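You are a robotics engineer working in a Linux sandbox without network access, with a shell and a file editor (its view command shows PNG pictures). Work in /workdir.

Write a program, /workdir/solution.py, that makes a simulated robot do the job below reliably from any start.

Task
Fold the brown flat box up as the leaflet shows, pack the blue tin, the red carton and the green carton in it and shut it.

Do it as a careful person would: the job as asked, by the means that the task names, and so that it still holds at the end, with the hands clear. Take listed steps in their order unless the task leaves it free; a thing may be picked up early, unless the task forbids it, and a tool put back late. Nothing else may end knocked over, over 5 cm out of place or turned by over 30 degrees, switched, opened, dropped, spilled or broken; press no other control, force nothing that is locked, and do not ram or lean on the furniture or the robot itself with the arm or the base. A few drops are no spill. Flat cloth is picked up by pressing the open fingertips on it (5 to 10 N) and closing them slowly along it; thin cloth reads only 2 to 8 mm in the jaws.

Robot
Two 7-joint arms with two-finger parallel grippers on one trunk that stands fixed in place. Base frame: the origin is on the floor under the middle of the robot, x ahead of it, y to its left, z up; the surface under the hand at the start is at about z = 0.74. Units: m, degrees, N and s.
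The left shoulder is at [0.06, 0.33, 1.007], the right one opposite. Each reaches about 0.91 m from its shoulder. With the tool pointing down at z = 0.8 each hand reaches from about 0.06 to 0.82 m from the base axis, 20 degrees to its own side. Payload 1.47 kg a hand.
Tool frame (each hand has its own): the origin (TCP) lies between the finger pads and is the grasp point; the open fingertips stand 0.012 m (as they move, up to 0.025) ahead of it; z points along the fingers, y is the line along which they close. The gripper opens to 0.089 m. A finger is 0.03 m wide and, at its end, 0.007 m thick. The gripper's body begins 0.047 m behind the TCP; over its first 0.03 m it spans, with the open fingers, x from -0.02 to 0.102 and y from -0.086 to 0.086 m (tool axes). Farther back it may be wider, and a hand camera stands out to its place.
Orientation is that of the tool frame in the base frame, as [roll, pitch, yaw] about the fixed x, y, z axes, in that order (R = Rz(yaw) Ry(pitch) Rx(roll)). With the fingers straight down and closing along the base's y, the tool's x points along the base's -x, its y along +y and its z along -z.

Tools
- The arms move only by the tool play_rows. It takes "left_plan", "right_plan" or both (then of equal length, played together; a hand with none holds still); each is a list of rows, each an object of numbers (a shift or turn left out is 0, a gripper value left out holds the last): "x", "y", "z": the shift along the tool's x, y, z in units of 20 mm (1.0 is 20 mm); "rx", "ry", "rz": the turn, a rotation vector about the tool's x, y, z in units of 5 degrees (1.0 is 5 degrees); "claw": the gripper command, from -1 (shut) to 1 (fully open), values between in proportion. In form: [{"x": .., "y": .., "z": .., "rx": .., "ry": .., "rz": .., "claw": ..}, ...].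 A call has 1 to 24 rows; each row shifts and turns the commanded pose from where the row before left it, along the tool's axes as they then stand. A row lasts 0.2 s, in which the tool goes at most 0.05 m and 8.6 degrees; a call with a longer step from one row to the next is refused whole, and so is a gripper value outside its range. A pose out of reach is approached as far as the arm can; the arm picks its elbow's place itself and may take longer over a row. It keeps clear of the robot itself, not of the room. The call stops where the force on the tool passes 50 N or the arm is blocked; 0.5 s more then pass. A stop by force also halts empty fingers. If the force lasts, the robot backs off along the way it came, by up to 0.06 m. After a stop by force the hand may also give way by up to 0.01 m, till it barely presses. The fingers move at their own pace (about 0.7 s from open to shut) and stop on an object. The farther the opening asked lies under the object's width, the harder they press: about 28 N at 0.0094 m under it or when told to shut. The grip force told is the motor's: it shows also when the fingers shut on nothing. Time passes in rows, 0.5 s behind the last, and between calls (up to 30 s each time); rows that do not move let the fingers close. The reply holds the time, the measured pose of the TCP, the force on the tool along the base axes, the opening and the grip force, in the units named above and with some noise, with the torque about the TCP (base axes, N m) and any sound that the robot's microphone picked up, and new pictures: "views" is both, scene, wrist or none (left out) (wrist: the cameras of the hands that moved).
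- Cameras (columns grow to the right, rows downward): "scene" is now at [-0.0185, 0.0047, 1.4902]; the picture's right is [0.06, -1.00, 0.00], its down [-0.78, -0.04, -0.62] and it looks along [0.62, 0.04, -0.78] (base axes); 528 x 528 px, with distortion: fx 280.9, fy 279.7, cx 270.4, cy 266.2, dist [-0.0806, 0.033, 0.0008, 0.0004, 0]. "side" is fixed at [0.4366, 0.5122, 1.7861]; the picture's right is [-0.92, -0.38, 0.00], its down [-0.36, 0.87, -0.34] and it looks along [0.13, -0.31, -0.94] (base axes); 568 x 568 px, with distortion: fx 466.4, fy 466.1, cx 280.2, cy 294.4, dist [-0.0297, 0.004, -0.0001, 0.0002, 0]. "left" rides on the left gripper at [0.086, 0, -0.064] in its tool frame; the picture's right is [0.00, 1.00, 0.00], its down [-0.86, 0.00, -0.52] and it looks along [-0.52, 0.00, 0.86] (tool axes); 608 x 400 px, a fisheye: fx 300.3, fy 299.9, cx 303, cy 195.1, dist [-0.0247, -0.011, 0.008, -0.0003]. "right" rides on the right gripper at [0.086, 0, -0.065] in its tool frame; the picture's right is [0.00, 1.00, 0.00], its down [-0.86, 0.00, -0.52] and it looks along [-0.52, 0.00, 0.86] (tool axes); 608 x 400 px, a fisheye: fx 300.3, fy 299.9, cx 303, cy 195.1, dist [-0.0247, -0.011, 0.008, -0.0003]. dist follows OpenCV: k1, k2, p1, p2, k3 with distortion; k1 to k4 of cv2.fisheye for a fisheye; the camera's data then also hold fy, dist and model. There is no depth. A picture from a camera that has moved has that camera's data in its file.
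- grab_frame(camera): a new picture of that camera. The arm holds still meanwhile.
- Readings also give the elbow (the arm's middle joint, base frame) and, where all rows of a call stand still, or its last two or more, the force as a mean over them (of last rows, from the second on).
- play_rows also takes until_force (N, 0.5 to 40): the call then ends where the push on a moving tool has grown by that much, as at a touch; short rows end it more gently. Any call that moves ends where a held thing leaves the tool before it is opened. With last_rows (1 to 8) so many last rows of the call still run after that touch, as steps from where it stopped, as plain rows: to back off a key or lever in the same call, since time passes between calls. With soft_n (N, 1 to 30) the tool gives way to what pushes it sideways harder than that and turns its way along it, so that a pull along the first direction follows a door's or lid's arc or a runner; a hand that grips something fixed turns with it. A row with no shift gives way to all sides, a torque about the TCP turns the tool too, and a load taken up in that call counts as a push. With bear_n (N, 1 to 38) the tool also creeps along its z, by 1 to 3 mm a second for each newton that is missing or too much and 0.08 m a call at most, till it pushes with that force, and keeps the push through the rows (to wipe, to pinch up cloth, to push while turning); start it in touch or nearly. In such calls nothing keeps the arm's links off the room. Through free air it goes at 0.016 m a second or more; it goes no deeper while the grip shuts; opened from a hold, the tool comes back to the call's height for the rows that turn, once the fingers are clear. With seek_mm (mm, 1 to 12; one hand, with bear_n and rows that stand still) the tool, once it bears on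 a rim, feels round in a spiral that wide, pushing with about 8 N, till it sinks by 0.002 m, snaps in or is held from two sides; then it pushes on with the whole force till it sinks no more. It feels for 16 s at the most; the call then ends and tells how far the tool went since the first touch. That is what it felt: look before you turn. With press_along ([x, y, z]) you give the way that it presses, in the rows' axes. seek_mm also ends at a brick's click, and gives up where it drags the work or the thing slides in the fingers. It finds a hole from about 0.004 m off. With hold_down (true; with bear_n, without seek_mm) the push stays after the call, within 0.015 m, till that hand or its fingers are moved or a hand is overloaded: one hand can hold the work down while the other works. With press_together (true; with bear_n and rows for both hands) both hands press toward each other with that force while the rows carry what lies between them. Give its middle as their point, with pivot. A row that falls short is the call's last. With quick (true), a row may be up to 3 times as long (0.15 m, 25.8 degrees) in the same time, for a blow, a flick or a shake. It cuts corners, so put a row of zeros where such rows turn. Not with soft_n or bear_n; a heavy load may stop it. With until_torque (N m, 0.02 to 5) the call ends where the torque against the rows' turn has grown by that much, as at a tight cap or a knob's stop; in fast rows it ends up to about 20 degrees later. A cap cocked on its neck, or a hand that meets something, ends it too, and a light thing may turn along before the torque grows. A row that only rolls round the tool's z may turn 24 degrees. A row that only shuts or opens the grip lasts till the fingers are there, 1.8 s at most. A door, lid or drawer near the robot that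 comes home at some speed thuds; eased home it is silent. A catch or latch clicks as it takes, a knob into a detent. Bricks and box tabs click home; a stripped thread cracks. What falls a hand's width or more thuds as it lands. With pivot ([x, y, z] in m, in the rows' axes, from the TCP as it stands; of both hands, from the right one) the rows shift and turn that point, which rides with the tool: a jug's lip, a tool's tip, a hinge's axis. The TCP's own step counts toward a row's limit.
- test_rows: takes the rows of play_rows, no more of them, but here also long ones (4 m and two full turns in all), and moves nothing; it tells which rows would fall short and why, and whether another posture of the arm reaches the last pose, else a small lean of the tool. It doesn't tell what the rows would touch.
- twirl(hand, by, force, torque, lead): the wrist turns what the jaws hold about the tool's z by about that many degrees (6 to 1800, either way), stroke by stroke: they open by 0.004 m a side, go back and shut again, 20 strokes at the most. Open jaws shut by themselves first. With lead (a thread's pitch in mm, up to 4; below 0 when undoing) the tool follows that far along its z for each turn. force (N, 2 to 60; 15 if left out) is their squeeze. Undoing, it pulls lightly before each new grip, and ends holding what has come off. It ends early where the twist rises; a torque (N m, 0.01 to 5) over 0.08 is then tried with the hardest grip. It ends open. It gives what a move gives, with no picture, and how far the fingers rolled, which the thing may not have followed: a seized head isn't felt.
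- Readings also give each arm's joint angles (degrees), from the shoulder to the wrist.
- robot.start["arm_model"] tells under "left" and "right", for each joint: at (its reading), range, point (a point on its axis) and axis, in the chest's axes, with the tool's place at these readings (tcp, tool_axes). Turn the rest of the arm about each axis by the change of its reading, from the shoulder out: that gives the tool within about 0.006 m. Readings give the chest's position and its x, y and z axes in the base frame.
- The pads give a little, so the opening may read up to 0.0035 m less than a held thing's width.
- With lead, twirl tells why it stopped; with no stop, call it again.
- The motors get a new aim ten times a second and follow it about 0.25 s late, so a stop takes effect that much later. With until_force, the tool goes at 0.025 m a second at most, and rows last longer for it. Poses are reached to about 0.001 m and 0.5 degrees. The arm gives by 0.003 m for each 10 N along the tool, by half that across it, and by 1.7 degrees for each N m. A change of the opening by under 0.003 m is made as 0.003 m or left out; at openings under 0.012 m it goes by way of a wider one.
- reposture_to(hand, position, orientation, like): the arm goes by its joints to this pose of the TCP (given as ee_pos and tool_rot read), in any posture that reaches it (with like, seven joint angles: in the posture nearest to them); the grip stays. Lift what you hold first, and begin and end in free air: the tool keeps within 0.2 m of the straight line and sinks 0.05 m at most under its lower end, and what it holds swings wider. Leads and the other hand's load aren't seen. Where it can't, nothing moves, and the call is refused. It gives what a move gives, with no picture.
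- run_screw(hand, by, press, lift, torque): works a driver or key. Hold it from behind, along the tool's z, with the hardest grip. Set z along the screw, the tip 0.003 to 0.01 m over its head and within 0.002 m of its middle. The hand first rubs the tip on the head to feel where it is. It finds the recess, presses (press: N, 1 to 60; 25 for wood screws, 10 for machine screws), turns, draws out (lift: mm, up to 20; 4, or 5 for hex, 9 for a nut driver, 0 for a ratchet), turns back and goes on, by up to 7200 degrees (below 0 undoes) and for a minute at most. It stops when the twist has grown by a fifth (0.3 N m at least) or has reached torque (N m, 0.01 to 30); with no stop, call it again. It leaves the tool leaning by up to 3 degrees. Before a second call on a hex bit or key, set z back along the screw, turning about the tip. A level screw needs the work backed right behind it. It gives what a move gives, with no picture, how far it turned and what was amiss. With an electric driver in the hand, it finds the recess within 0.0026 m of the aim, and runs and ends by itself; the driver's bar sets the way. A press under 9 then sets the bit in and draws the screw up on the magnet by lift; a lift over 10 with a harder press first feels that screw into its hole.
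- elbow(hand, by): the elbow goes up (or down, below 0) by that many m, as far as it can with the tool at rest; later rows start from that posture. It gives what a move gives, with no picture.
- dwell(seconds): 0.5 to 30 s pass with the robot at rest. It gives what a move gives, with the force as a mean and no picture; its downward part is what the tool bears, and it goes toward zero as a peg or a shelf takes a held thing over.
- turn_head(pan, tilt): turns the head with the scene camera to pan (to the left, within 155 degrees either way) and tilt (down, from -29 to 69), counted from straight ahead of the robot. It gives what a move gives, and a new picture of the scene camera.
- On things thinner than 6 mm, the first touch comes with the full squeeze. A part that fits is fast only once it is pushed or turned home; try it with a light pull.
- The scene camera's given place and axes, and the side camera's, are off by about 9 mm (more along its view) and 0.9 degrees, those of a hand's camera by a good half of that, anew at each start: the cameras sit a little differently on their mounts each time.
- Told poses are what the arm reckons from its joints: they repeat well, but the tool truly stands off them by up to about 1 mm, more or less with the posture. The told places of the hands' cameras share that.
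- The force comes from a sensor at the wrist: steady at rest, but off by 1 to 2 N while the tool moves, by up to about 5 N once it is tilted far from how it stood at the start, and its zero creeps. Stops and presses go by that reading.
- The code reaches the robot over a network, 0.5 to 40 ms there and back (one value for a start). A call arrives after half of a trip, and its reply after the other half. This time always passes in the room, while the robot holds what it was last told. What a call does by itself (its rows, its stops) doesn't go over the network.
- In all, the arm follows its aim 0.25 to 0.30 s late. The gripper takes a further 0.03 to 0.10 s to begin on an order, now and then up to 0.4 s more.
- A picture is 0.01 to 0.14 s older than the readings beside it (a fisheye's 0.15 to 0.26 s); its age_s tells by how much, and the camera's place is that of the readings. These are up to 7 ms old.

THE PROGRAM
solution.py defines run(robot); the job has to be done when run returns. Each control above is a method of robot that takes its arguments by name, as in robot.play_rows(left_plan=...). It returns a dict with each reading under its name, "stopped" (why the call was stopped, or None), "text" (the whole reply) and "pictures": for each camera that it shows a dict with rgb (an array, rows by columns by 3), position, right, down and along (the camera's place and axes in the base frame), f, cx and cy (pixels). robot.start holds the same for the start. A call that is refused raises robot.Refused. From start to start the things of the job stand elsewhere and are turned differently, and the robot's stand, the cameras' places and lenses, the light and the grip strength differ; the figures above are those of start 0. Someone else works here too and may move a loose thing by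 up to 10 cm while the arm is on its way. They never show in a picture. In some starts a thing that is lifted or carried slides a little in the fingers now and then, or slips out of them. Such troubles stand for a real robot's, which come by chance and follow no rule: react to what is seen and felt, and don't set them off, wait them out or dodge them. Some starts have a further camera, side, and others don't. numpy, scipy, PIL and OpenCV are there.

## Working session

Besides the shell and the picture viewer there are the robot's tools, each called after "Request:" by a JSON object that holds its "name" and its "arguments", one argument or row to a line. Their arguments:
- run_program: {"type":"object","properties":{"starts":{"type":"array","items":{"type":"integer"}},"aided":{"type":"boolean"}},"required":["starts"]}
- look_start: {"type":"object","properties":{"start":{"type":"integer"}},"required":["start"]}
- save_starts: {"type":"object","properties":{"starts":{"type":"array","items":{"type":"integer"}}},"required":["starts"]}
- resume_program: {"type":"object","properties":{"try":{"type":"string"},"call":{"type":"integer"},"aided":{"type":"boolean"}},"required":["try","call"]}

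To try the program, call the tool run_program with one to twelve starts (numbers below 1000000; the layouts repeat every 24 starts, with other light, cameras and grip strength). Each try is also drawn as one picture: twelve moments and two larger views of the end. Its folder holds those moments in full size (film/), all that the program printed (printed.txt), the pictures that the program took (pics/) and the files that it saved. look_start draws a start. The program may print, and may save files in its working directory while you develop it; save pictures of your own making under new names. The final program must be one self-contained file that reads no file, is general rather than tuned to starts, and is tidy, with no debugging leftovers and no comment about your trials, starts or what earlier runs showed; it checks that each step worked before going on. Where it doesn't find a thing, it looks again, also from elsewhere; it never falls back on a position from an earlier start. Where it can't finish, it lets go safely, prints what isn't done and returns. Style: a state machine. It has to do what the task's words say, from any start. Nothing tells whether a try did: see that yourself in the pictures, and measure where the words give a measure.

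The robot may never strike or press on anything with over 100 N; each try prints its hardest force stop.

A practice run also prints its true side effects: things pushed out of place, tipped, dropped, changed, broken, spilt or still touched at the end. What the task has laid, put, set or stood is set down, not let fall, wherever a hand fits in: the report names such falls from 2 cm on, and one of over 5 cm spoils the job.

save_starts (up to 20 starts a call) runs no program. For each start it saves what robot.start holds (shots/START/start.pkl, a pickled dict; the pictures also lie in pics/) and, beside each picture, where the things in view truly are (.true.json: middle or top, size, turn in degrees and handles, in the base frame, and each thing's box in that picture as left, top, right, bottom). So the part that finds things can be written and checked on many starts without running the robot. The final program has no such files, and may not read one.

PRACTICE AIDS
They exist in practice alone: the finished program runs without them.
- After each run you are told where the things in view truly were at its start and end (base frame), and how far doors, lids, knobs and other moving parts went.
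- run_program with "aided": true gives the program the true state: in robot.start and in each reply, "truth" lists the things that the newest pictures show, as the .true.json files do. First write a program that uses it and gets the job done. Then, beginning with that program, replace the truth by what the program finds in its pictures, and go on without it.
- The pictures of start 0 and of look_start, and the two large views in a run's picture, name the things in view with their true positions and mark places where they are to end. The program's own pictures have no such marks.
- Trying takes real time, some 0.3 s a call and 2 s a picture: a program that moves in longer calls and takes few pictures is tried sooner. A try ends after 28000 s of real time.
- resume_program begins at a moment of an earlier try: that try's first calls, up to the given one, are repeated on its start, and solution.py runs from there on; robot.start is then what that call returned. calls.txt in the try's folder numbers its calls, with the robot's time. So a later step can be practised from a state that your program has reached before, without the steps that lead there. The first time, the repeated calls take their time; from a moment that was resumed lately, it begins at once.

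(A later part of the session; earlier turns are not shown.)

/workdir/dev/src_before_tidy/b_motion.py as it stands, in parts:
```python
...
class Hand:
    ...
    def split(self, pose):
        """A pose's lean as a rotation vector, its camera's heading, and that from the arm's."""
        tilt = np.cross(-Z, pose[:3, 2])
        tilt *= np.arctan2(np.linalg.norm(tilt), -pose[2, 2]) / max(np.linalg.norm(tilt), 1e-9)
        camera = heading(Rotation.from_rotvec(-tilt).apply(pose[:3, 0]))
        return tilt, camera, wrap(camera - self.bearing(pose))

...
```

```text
truly, parts that move: brown flat box right side turns from 90 (shut) to 0 (open) degrees: 0 at the start, 0 to 134.5 on the way, 89.6 at the end; brown flat box right back ear turns from 90 (shut) to 0 (open) degrees: 0 at the start, -0.6 to 160.4 on the way, 90.3 at the end; brown flat box back wall turns from 90 (shut) to 0 (open) degrees: -0 at the start, -0.7 to 90.6 on the way, 87.5 at the end; brown flat box right lid wing turns from 90 (shut) to 0 (open) degrees: 0 at the start, -0.3 to 154 on the way, 89.9 at the end; brown flat box right front ear turns from 90 (shut) to 0 (open) degrees: -0 at the start, -0.6 to 137.9 on the way, 89.6 at the end; brown flat box front wall turns from 90 (shut) to 0 (open) degrees: -0 at the start, -0 to 91 on the way, 89.5 at the end; brown flat box lid turns from 90 (shut) to 0 (open) degrees: 0 at the start, -0.3 to 93.4 on the way, 93.4 at the end; brown flat box left lid wing turns from 90 (shut) to 0 (open) degrees: 0 at the start, 0 to 160.8 on the way, 93.9 at the end

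start 111: the program ran to its end; ended at 716 s after 349 calls; force stops 0; side effects: none; picture: runs/056_start111/film.png
truly, at the start (base frame, m): brown flat box middle [0.404, 0.093, 0.741], turned 4.0 degrees; blue tin middle [0.358, -0.326, 0.755], turned -1.0 degrees; brown flat box inside top [0.403, 0.094, 0.743], turned 4.0 degrees; red carton middle [0.362, -0.242, 0.756], turned -6.0 degrees; green carton middle [0.366, -0.164, 0.755], turned -6.0 degrees; brown flat box right side middle [0.529, 0.101, 0.741], turned to 0.0 degrees (shut 90.0, open 0.0); brown flat box back wall middle [0.396, 0.198, 0.741], turned to -0.0 degrees (shut 90.0, open 0.0); brown flat box right back ear middle [0.522, 0.206, 0.741], turned to 0.0 degrees (shut 90.0, open 0.0); brown flat box front wall middle [0.411, -0.013, 0.741], turned to -0.0 degrees (shut 90.0, open 0.0); brown flat box right front ear middle [0.536, -0.006, 0.741], turned to -0.0 degrees (shut 90.0, open 0.0); goods board middle [0.362, -0.248, 0.743], turned -3.0 degrees; brown flat box wall top middle [0.413, -0.04, 0.741], turned to -0.0 degrees (shut 90.0, open 0.0); thumb nut middle [0.495, -0.442, 0.748], turned 90.0 degrees; brown flat box left side middle [0.278, 0.084, 0.741], turned to 0.0 degrees (shut 90.0, open 0.0); brown flat box inner wall middle [0.414, -0.067, 0.741], turned to 0.0 degrees (shut 90.0, open 0.0); thumb nut middle [0.553, -0.442, 0.748], turned 90.0 degrees
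truly, at the end (base frame, m): brown flat box middle [0.452, 0.09, 0.741], turned 4.0 degrees; blue tin middle [0.452, 0.129, 0.752], turned 3.0 degrees; brown flat box inside top [0.452, 0.091, 0.743], turned 4.0 degrees; red carton middle [0.42, 0.057, 0.753], turned 3.0 degrees; green carton middle [0.508, 0.062, 0.752], turned 4.0 degrees; goods board middle [0.362, -0.248, 0.743], turned -3.0 degrees; brown flat box left back ear middle [0.373, 0.163, 0.766], turned to 89.8 degrees (shut 90.0, open 0.0); brown flat box back wall middle [0.447, 0.172, 0.766], turned to 87.5 degrees (shut 90.0, open 0.0); thumb nut middle [0.495, -0.442, 0.748], turned 90.0 degrees; brown flat box lid middle [0.452, 0.097, 0.788], turned to 93.4 degrees (shut 90.0, open 0.0); brown flat box left lid wing middle [0.356, 0.088, 0.77], turned to 91.6 degrees (shut 90.0, open 0.0); brown flat box left side middle [0.351, 0.083, 0.766], turned to 89.6 degrees (shut 90.0, open 0.0); bearing cap middle [0.515, -0.489, 0.746], turned -90.0 degrees; thumb nut middle [0.553, -0.442, 0.748], turned 90.0 degrees
truly, parts that move: brown flat box right side turns from 90 (shut) to 0 (open) degrees: 0 at the start, 0 to 134.9 on the way, 89.5 at the end; brown flat box back wall turns from 90 (shut) to 0 (open) degrees: -0 at the start, -1 to 90.6 on the way, 87.5 at the end; brown flat box right back ear turns from 90 (shut) to 0 (open) degrees: 0 at the start, -1.2 to 158.5 on the way, 89.8 at the end; brown flat box front wall turns from 90 (shut) to 0 (open) degrees: -0 at the start, -0 to 91.9 on the way, 89.4 at the end; brown flat box right front ear turns from 90 (shut) to 0 (open) degrees: -0 at the start, -1.3 to 139.1 on the way, 89.6 at the end; brown flat box wall top turns from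 90 (shut) to 0 (open) degrees: -0 at the start, -0.1 to 85.9 on the way, 85 at the end; brown flat box left side turns from 90 (shut) to 0 (open) degrees: 0 at the start, 0 to 133.7 on the way, 89.6 at the end; brown flat box inner wall turns from 90 (shut) to 0 (open) degrees: 0 at the start, 0 to 123.5 on the way, 94.1 at the end

start 112: the program ran to its end; ended at 689 s after 340 calls; force stops 0; side effects: none; picture: runs/056_start112/film.png
truly, at the start (base frame, m): brown flat box middle [0.449, 0.211, 0.741], turned 0.0 degrees; blue tin middle [0.43, -0.228, 0.755], turned -11.0 degrees; brown flat box inside top [0.449, 0.213, 0.743], turned 0.0 degrees; red carton middle [0.449, -0.146, 0.756], turned -16.0 degrees; green carton middle [0.467, -0.07, 0.755], turned -16.0 degrees; goods board middle [0.448, -0.152, 0.743], turned -13.0 degrees; brown flat box left side middle [0.323, 0.211, 0.741], turned to 0.0 degrees (shut 90.0, open 0.0); brown flat box back wall middle [0.449, 0.317, 0.741], turned to -0.0 degrees (shut 90.0, open 0.0); brown flat box left back ear middle [0.323, 0.317, 0.741], turned to 0.0 degrees (shut 90.0, open 0.0); brown flat box inner wall middle [0.449, 0.051, 0.741], turned to 0.0 degrees (shut 90.0, open 0.0); brown flat box front wall middle [0.449, 0.105, 0.741], turned to -0.0 degrees (shut 90.0, open 0.0); brown flat box left front ear middle [0.323, 0.104, 0.741], turned to -0.0 degrees (shut 90.0, open 0.0); brown flat box wall top middle [0.449, 0.078, 0.741], turned to -0.0 degrees (shut 90.0, open 0.0); brown flat box lid middle [0.449, 0.418, 0.741], turned to 0.0 degrees (shut 90.0, open 0.0); brown flat box left lid wing middle [0.334, 0.421, 0.741], turned to 0.0 degrees (shut 90.0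, open 0.0); brown flat box right side middle [0.574, 0.211, 0.741], turned to 0.0 degrees (shut 90.0, open 0.0)
truly, at the end (base frame, m): brown flat box middle [0.454, 0.189, 0.741], turned 4.0 degrees; blue tin middle [0.451, 0.231, 0.752], turned 4.0 degrees; brown flat box inside top [0.454, 0.19, 0.743], turned 4.0 degrees; red carton middle [0.422, 0.157, 0.753], turned 4.0 degrees; green carton middle [0.511, 0.162, 0.752], turned 4.0 degrees; brown flat box left back ear middle [0.375, 0.262, 0.766], turned to 89.6 degrees (shut 90.0, open 0.0); brown flat box back wall middle [0.449, 0.27, 0.766], turned to 89.9 degrees (shut 90.0, open 0.0); brown flat box lid middle [0.454, 0.194, 0.786], turned to 92.6 degrees (shut 90.0, open 0.0); brown flat box left lid wing middle [0.359, 0.185, 0.768], turned to 93.3 degrees (shut 90.0, open 0.0); brown flat box left side middle [0.353, 0.182, 0.766], turned to 89.5 degrees (shut 90.0, open 0.0); brown flat box right back ear middle [0.524, 0.269, 0.766], turned to 94.3 degrees (shut 90.0, open 0.0); brown flat box wall top middle [0.459, 0.11, 0.79], turned to 81.3 degrees (shut 90.0, open 0.0); brown flat box left front ear middle [0.387, 0.106, 0.766], turned to 89.6 degrees (shut 90.0, open 0.0); goods board middle [0.448, -0.152, 0.743], turned -13.0 degrees; brown flat box inner wall middle [0.459, 0.114, 0.767], turned to 97.7 degrees (shut 90.0, open 0.0); brown flat box right lid wing middle [0.551, 0.198, 0.768], turned to 90.2 degrees (shut 90.0, open 0.0)
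truly, parts that move: brown flat box left side turns from 90 (shut) to 0 (open) degrees: 0 at the start, 0 to 134.4 on the way, 89.5 at the end; brown flat box back wall turns from 90 (shut) to 0 (open) degrees: -0 at the start, -0.8 to 90.5 on the way, 89.9 at the end; brown flat box left back ear turns from 90 (shut) to 0 (open) degrees: 0 at the start, -0.5 to 155.6 on the way, 89.6 at the end; brown flat box inner wall turns from 90 (shut) to 0 (open) degrees: 0 at the start, 0 to 124.1 on the way, 97.7 at the end; brown flat box front wall turns from 90 (shut) to 0 (open) degrees: -0 at the start, -0 to 92 on the way, 89.5 at the end; brown flat box left front ear turns from 90 (shut) to 0 (open) degrees: -0 at the start, -0.5 to 139.3 on the way, 89.6 at the end; brown flat box wall top turns from 90 (shut) to 0 (open) degrees: -0 at the start, -0.1 to 82.2 on the way, 81.3 at the end; brown flat box lid turns from 90 (shut) to 0 (open) degrees: 0 at the start, -0.3 to 92.6 on the way, 92.6 at the end

start 113: the program ran to its end; ended at 723 s after 355 calls; force stops 0; side effects: none; picture: runs/056_start113/film.png
truly, at the start (base frame, m): brown flat box middle [0.425, 0.197, 0.741], turned 0.0 degrees; blue tin middle [0.257, -0.141, 0.755], turned -79.0 degrees; brown flat box inside top [0.425, 0.199, 0.743], turned 0.0 degrees; red carton middle [0.339, -0.128, 0.756], turned -84.0 degrees; green carton middle [0.417, -0.115, 0.755], turned -84.0 degrees; brown flat box back wall middle [0.425, 0.303, 0.741], turned to -0.0 degrees (shut 90.0, open 0.0); brown flat box right back ear middle [0.55, 0.303, 0.741], turned to 0.0 degrees (shut 90.0, open 0.0); brown flat box lid middle [0.424, 0.403, 0.741], turned to 0.0 degrees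 (shut 90.0, open 0.0); brown flat box right side middle [0.551, 0.198, 0.741], turned to 0.0 degrees (shut 90.0, open 0.0); brown flat box right lid wing middle [0.54, 0.407, 0.741], turned to 0.0 degrees (shut 90.0, open 0.0); box leaflet middle [0.691, 0.187, 0.873], turned -99.0 degrees; goods board middle [0.334, -0.129, 0.743], turned -81.0 degrees; brown flat box left back ear middle [0.299, 0.302, 0.741], turned to 0.0 degrees (shut 90.0, open 0.0); brown flat box left side middle [0.299, 0.196, 0.741], turned to 0.0 degrees (shut 90.0, open 0.0); brown flat box left lid wing middle [0.309, 0.406, 0.741], turned to 0.0 degrees (shut 90.0, open 0.0); brown flat box front wall middle [0.425, 0.091, 0.741], turned to -0.0 degrees (shut 90.0, open 0.0)
truly, at the end (base frame, m): brown flat box middle [0.405, 0.118, 0.741], turned -8.0 degrees; blue tin middle [0.412, 0.159, 0.752], turned 171.0 degrees; brown flat box inside top [0.406, 0.12, 0.743], turned -8.0 degrees; red carton middle [0.366, 0.094, 0.753], turned 172.0 degrees; green carton middle [0.454, 0.079, 0.752], turned 171.0 degrees; brown flat box left back ear middle [0.343, 0.206, 0.766], turned to 90.1 degrees (shut 90.0, open 0.0); brown flat box back wall middle [0.417, 0.2, 0.766], turned to 87.4 degrees (shut 90.0, open 0.0); brown flat box lid middle [0.406, 0.125, 0.789], turned to 92.9 degrees (shut 90.0, open 0.0); thumb nut middle [0.495, -0.392, 0.748], turned 90.0 degrees; brown flat box left lid wing middle [0.311, 0.136, 0.771], turned to 92.7 degrees (shut 90.0, open 0.0); brown flat box left side middle [0.305, 0.133, 0.766], turned to 89.5 degrees (shut 90.0, open 0.0); brown flat box right back ear middle [0.49, 0.185, 0.766], turned to 90.1 degrees (shut 90.0, open 0.0); bearing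 cap middle [0.515, -0.439, 0.746], turned -90.0 degrees; thumb nut middle [0.553, -0.392, 0.748], turned 90.0 degrees; goods board middle [0.333, -0.129, 0.743], turned -81.0 degrees; double bearing middle [0.515, -0.487, 0.75], turned -90.0 degrees
truly, parts that move: brown flat box back wall turns from 90 (shut) to 0 (open) degrees: -0 at the start, -0.9 to 90.6 on the way, 87.4 at the end; brown flat box right back ear turns from 90 (shut) to 0 (open) degrees: 0 at the start, -0.4 to 159.7 on the way, 90.1 at the end; brown flat box lid turns from 90 (shut) to 0 (open) degrees: 0 at the start, -0.3 to 92.9 on the way, 92.9 at the end; brown flat box right side turns from 90 (shut) to 0 (open) degrees: 0 at the start, 0 to 134.4 on the way, 89.5 at the end; brown flat box right lid wing turns from 90 (shut) to 0 (open) degrees: 0 at the start, 0 to 153.7 on the way, 89.8 at the end; brown flat box left back ear turns from 90 (shut) to 0 (open) degrees: 0 at the start, -0.3 to 158.7 on the way, 90.1 at the end; brown flat box left side turns from 90 (shut) to 0 (open) degrees: 0 at the start, 0 to 134.3 on the way, 89.5 at the end; brown flat box left lid wing turns from 90 (shut) to 0 (open) degrees: 0 at the start, -0.2 to 158.6 on the way, 92.7 at the end
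```

```bash
cd /workdir; ls runs/056_start125 runs/056_start125/film; python3 - <<'E'
import glob
from PIL import Image, ImageDraw
ds=sorted(glob.glob('runs/056_start*'))
W,H=456,300
m=Image.new('RGB',(4*W,3*H))
for i,d in enumerate(ds):
    f=sorted(glob.glob(d+'/pics/*_left.png'))[-1]
    im=Image.open(f).convert('RGB').resize((W,H)); ImageDraw.Draw(im).text((5,5),d.split('_')[-1],fill=(255,0,255))
    m.paste(im,(i%4*W,i//4*H))
m.save('dev/end056.png')
E
for s in 125 107 109; do echo == $s; cat runs/056_start$s/printed.txt; ls runs/056_start$s/pics | grep png | tr '\n' ' '; echo; done
```

```text
runs/056_start125:
calls.txt
film
film.png
pics
printed.txt
solution.py

runs/056_start125/film:
00_0s.png
01_34s.png
02_57s.png
03_95s.png
04_139s.png
05_202s.png
06_252s.png
07_346s.png
08_487s.png
09_626s.png
10_694s.png
11_772s.png
== 125
Trouble in 'pack the blue tin': stopped in row 12 (right hand): the held thing left the tool; the commanded pose is now the measured one
000_left.png 000_right.png 000_scene.png 000_side.png 006_scene.png 008_scene.png 011_left.png 012_right.png 017_left.png 018_right.png 029_right.png 070_left.png 114_right.png 152_right.png 205_left.png 227_left.png 239_left.png 287_left.png 292_right.png 299_right.png 303_left.png 314_scene.png 317_left.png 318_right.png 322_left.png 323_right.png 332_right.png 336_right.png 342_right.png 349_left.png 357_right.png 361_right.png 367_right.png 371_left.png 379_right.png 383_right.png 388_right.png 392_left.png 399_right.png 404_left.png 432_left.png 
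== 107
Trouble in 'pack the blue tin': stopped in row 7 (right hand): the held thing left the tool; the commanded pose is now the measured one
000_left.png 000_right.png 000_scene.png 000_side.png 006_scene.png 008_scene.png 011_left.png 012_right.png 017_left.png 018_right.png 029_right.png 070_left.png 113_right.png 151_right.png 200_left.png 222_left.png 235_left.png 282_left.png 288_right.png 294_right.png 298_left.png 310_scene.png 313_left.png 314_right.png 318_left.png 319_right.png 328_right.png 332_right.png 338_right.png 342_left.png 350_right.png 354_right.png 359_right.png 363_left.png 370_right.png 375_right.png 380_right.png 384_left.png 391_right.png 395_left.png 422_left.png 
== 109
Trouble in 'pack the blue tin': stopped in row 4 (right hand): the held thing left the tool; the commanded pose is now the measured one
000_left.png 000_right.png 000_scene.png 000_side.png 006_scene.png 008_scene.png 012_left.png 013_right.png 018_left.png 019_right.png 028_right.png 071_left.png 114_right.png 161_right.png 213_left.png 237_left.png 249_left.png 296_left.png 303_right.png 309_right.png 313_left.png 325_scene.png 328_left.png 329_right.png 333_left.png 334_right.png 343_right.png 347_right.png 353_right.png 357_left.png 365_right.png 369_right.png 374_right.png 378_left.png 385_right.png 390_right.png 395_right.png 399_left.png 406_right.png 410_left.png 436_left.png 
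```

View /workdir/dev/end056.png

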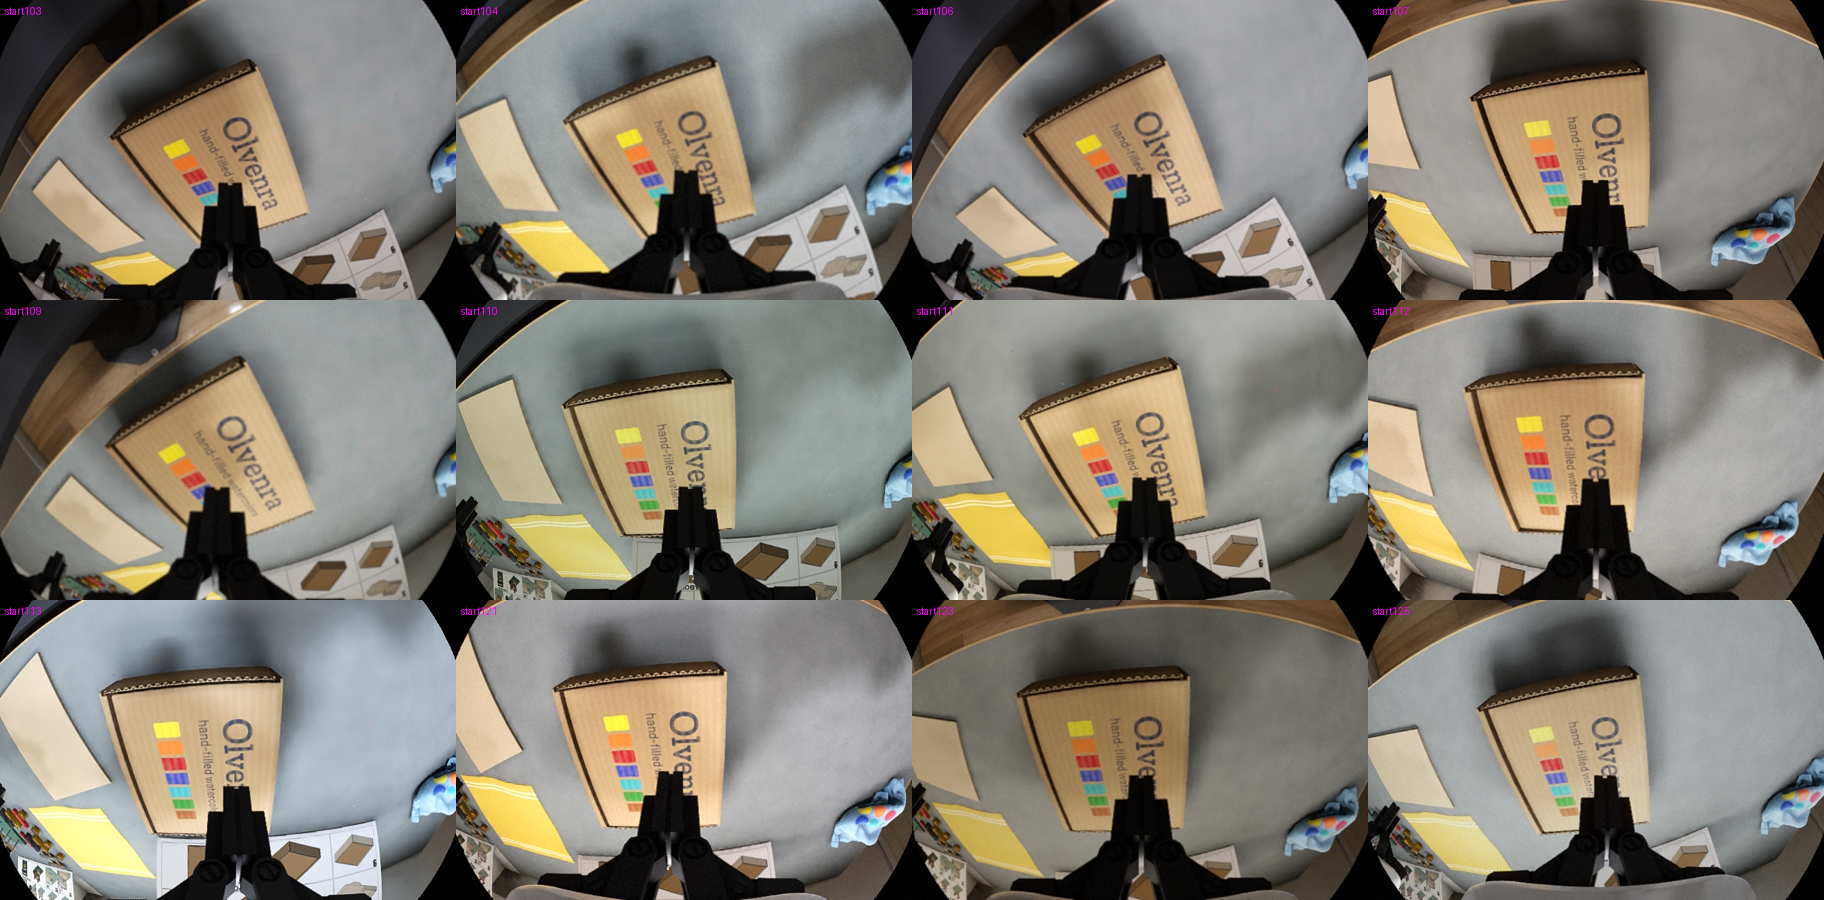

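View /workdir/runs/056_start125/film.png

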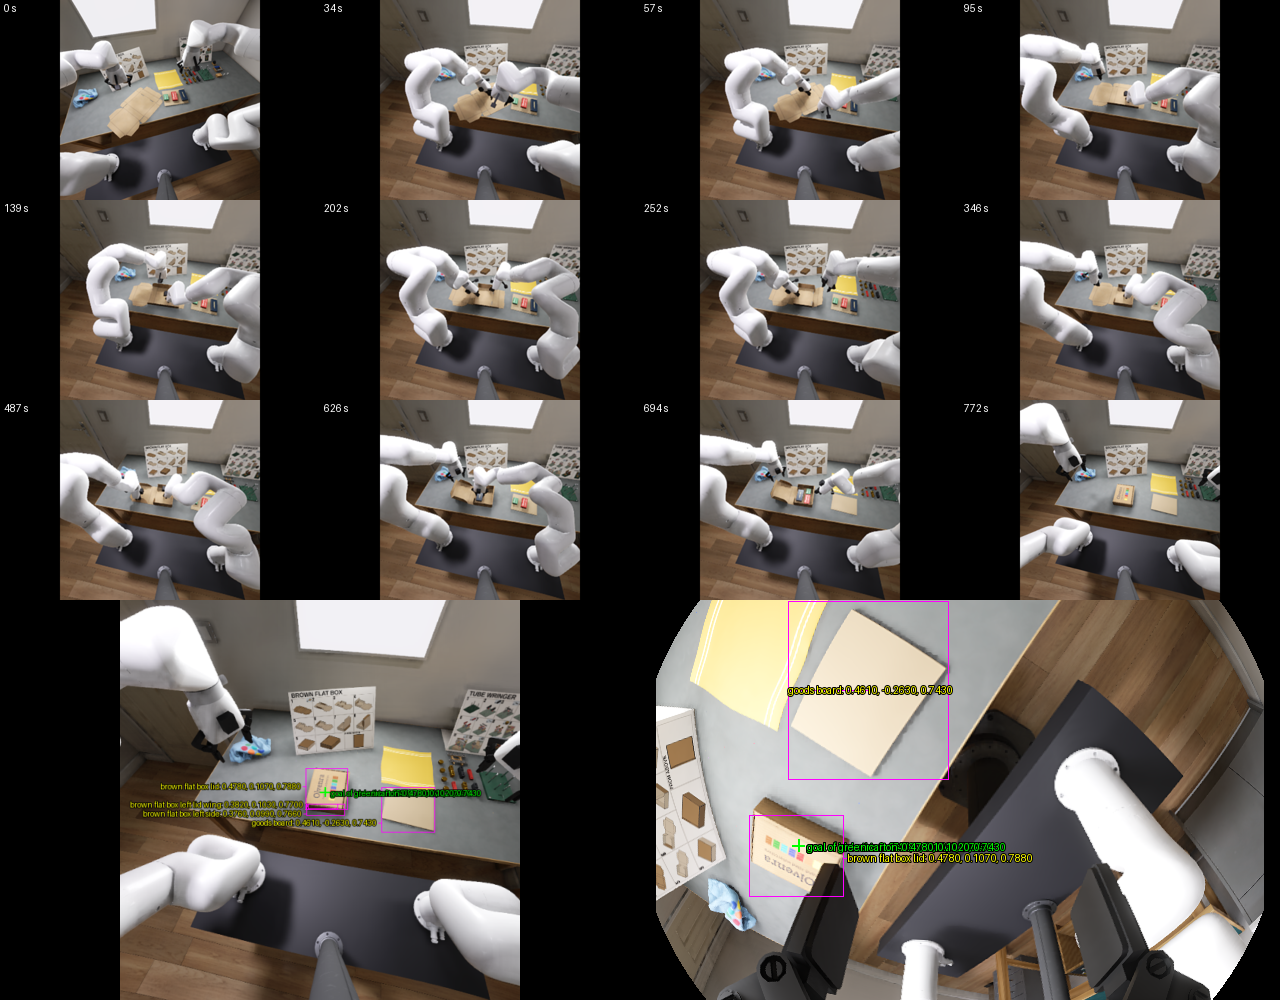

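```bash
cd /workdir && python3 - <<'E'
from PIL import Image, ImageDraw
rows=[('125',['299_right','323_right','332_right','336_right']),('107',['294_right','319_right','328_right','332_right']),('109',['309_right','334_right','343_right','347_right'])]
W,H=456,300
m=Image.new('RGB',(4*W,3*H))
for r,(s,fs) in enumerate(rows):
    for c,f in enumerate(fs):
        im=Image.open(f'runs/056_start{s}/pics/{f}.png').convert('RGB').resize((W,H)); ImageDraw.Draw(im).text((5,5),s+' '+f,fill=(255,0,255))
        m.paste(im,(c*W,r*H))
m.save('dev/slip056.png')
E
cmp solution.py runs/056_start125/solution.py && echo "solution.py is the one that ran"; grep -n -i -E "open\(|truth|debug|start [0-9]|pickle|TODO" solution.py; python3 -m pyflakes solution.py 2>&1 | head; awk 'length>100' solution.py | wc -l
```

```text
solution.py is the one that ran
python3.13: No module named pyflakes
0
```

View /workdir/dev/slip056.png

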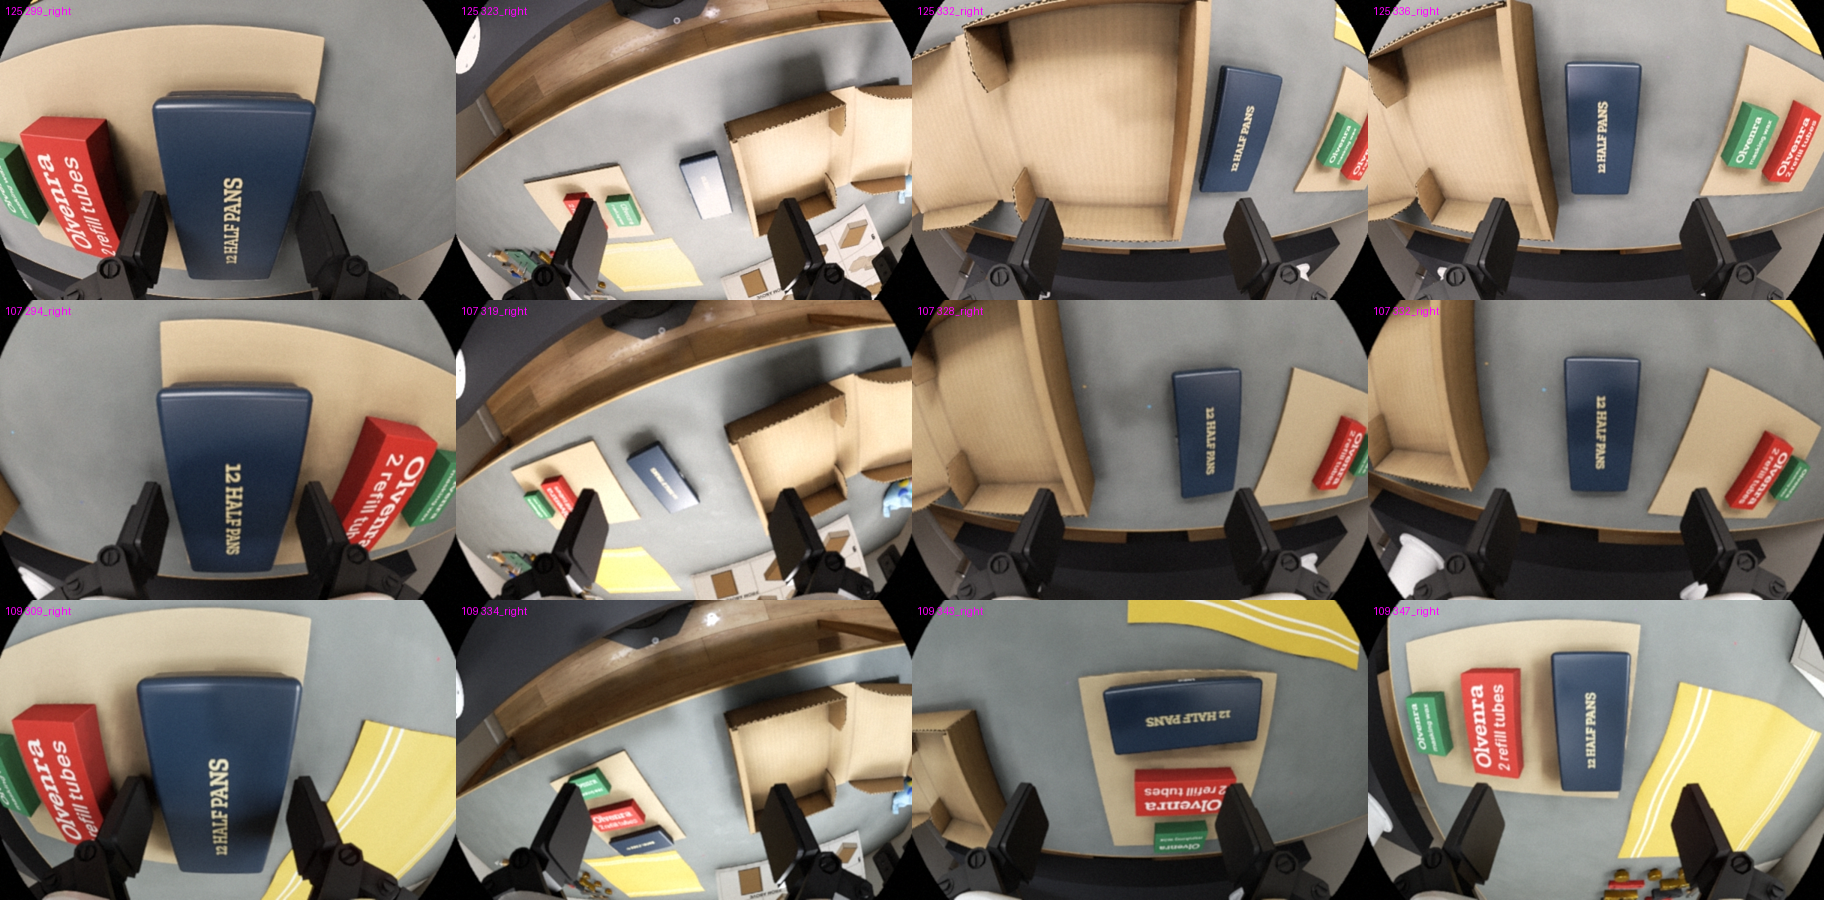

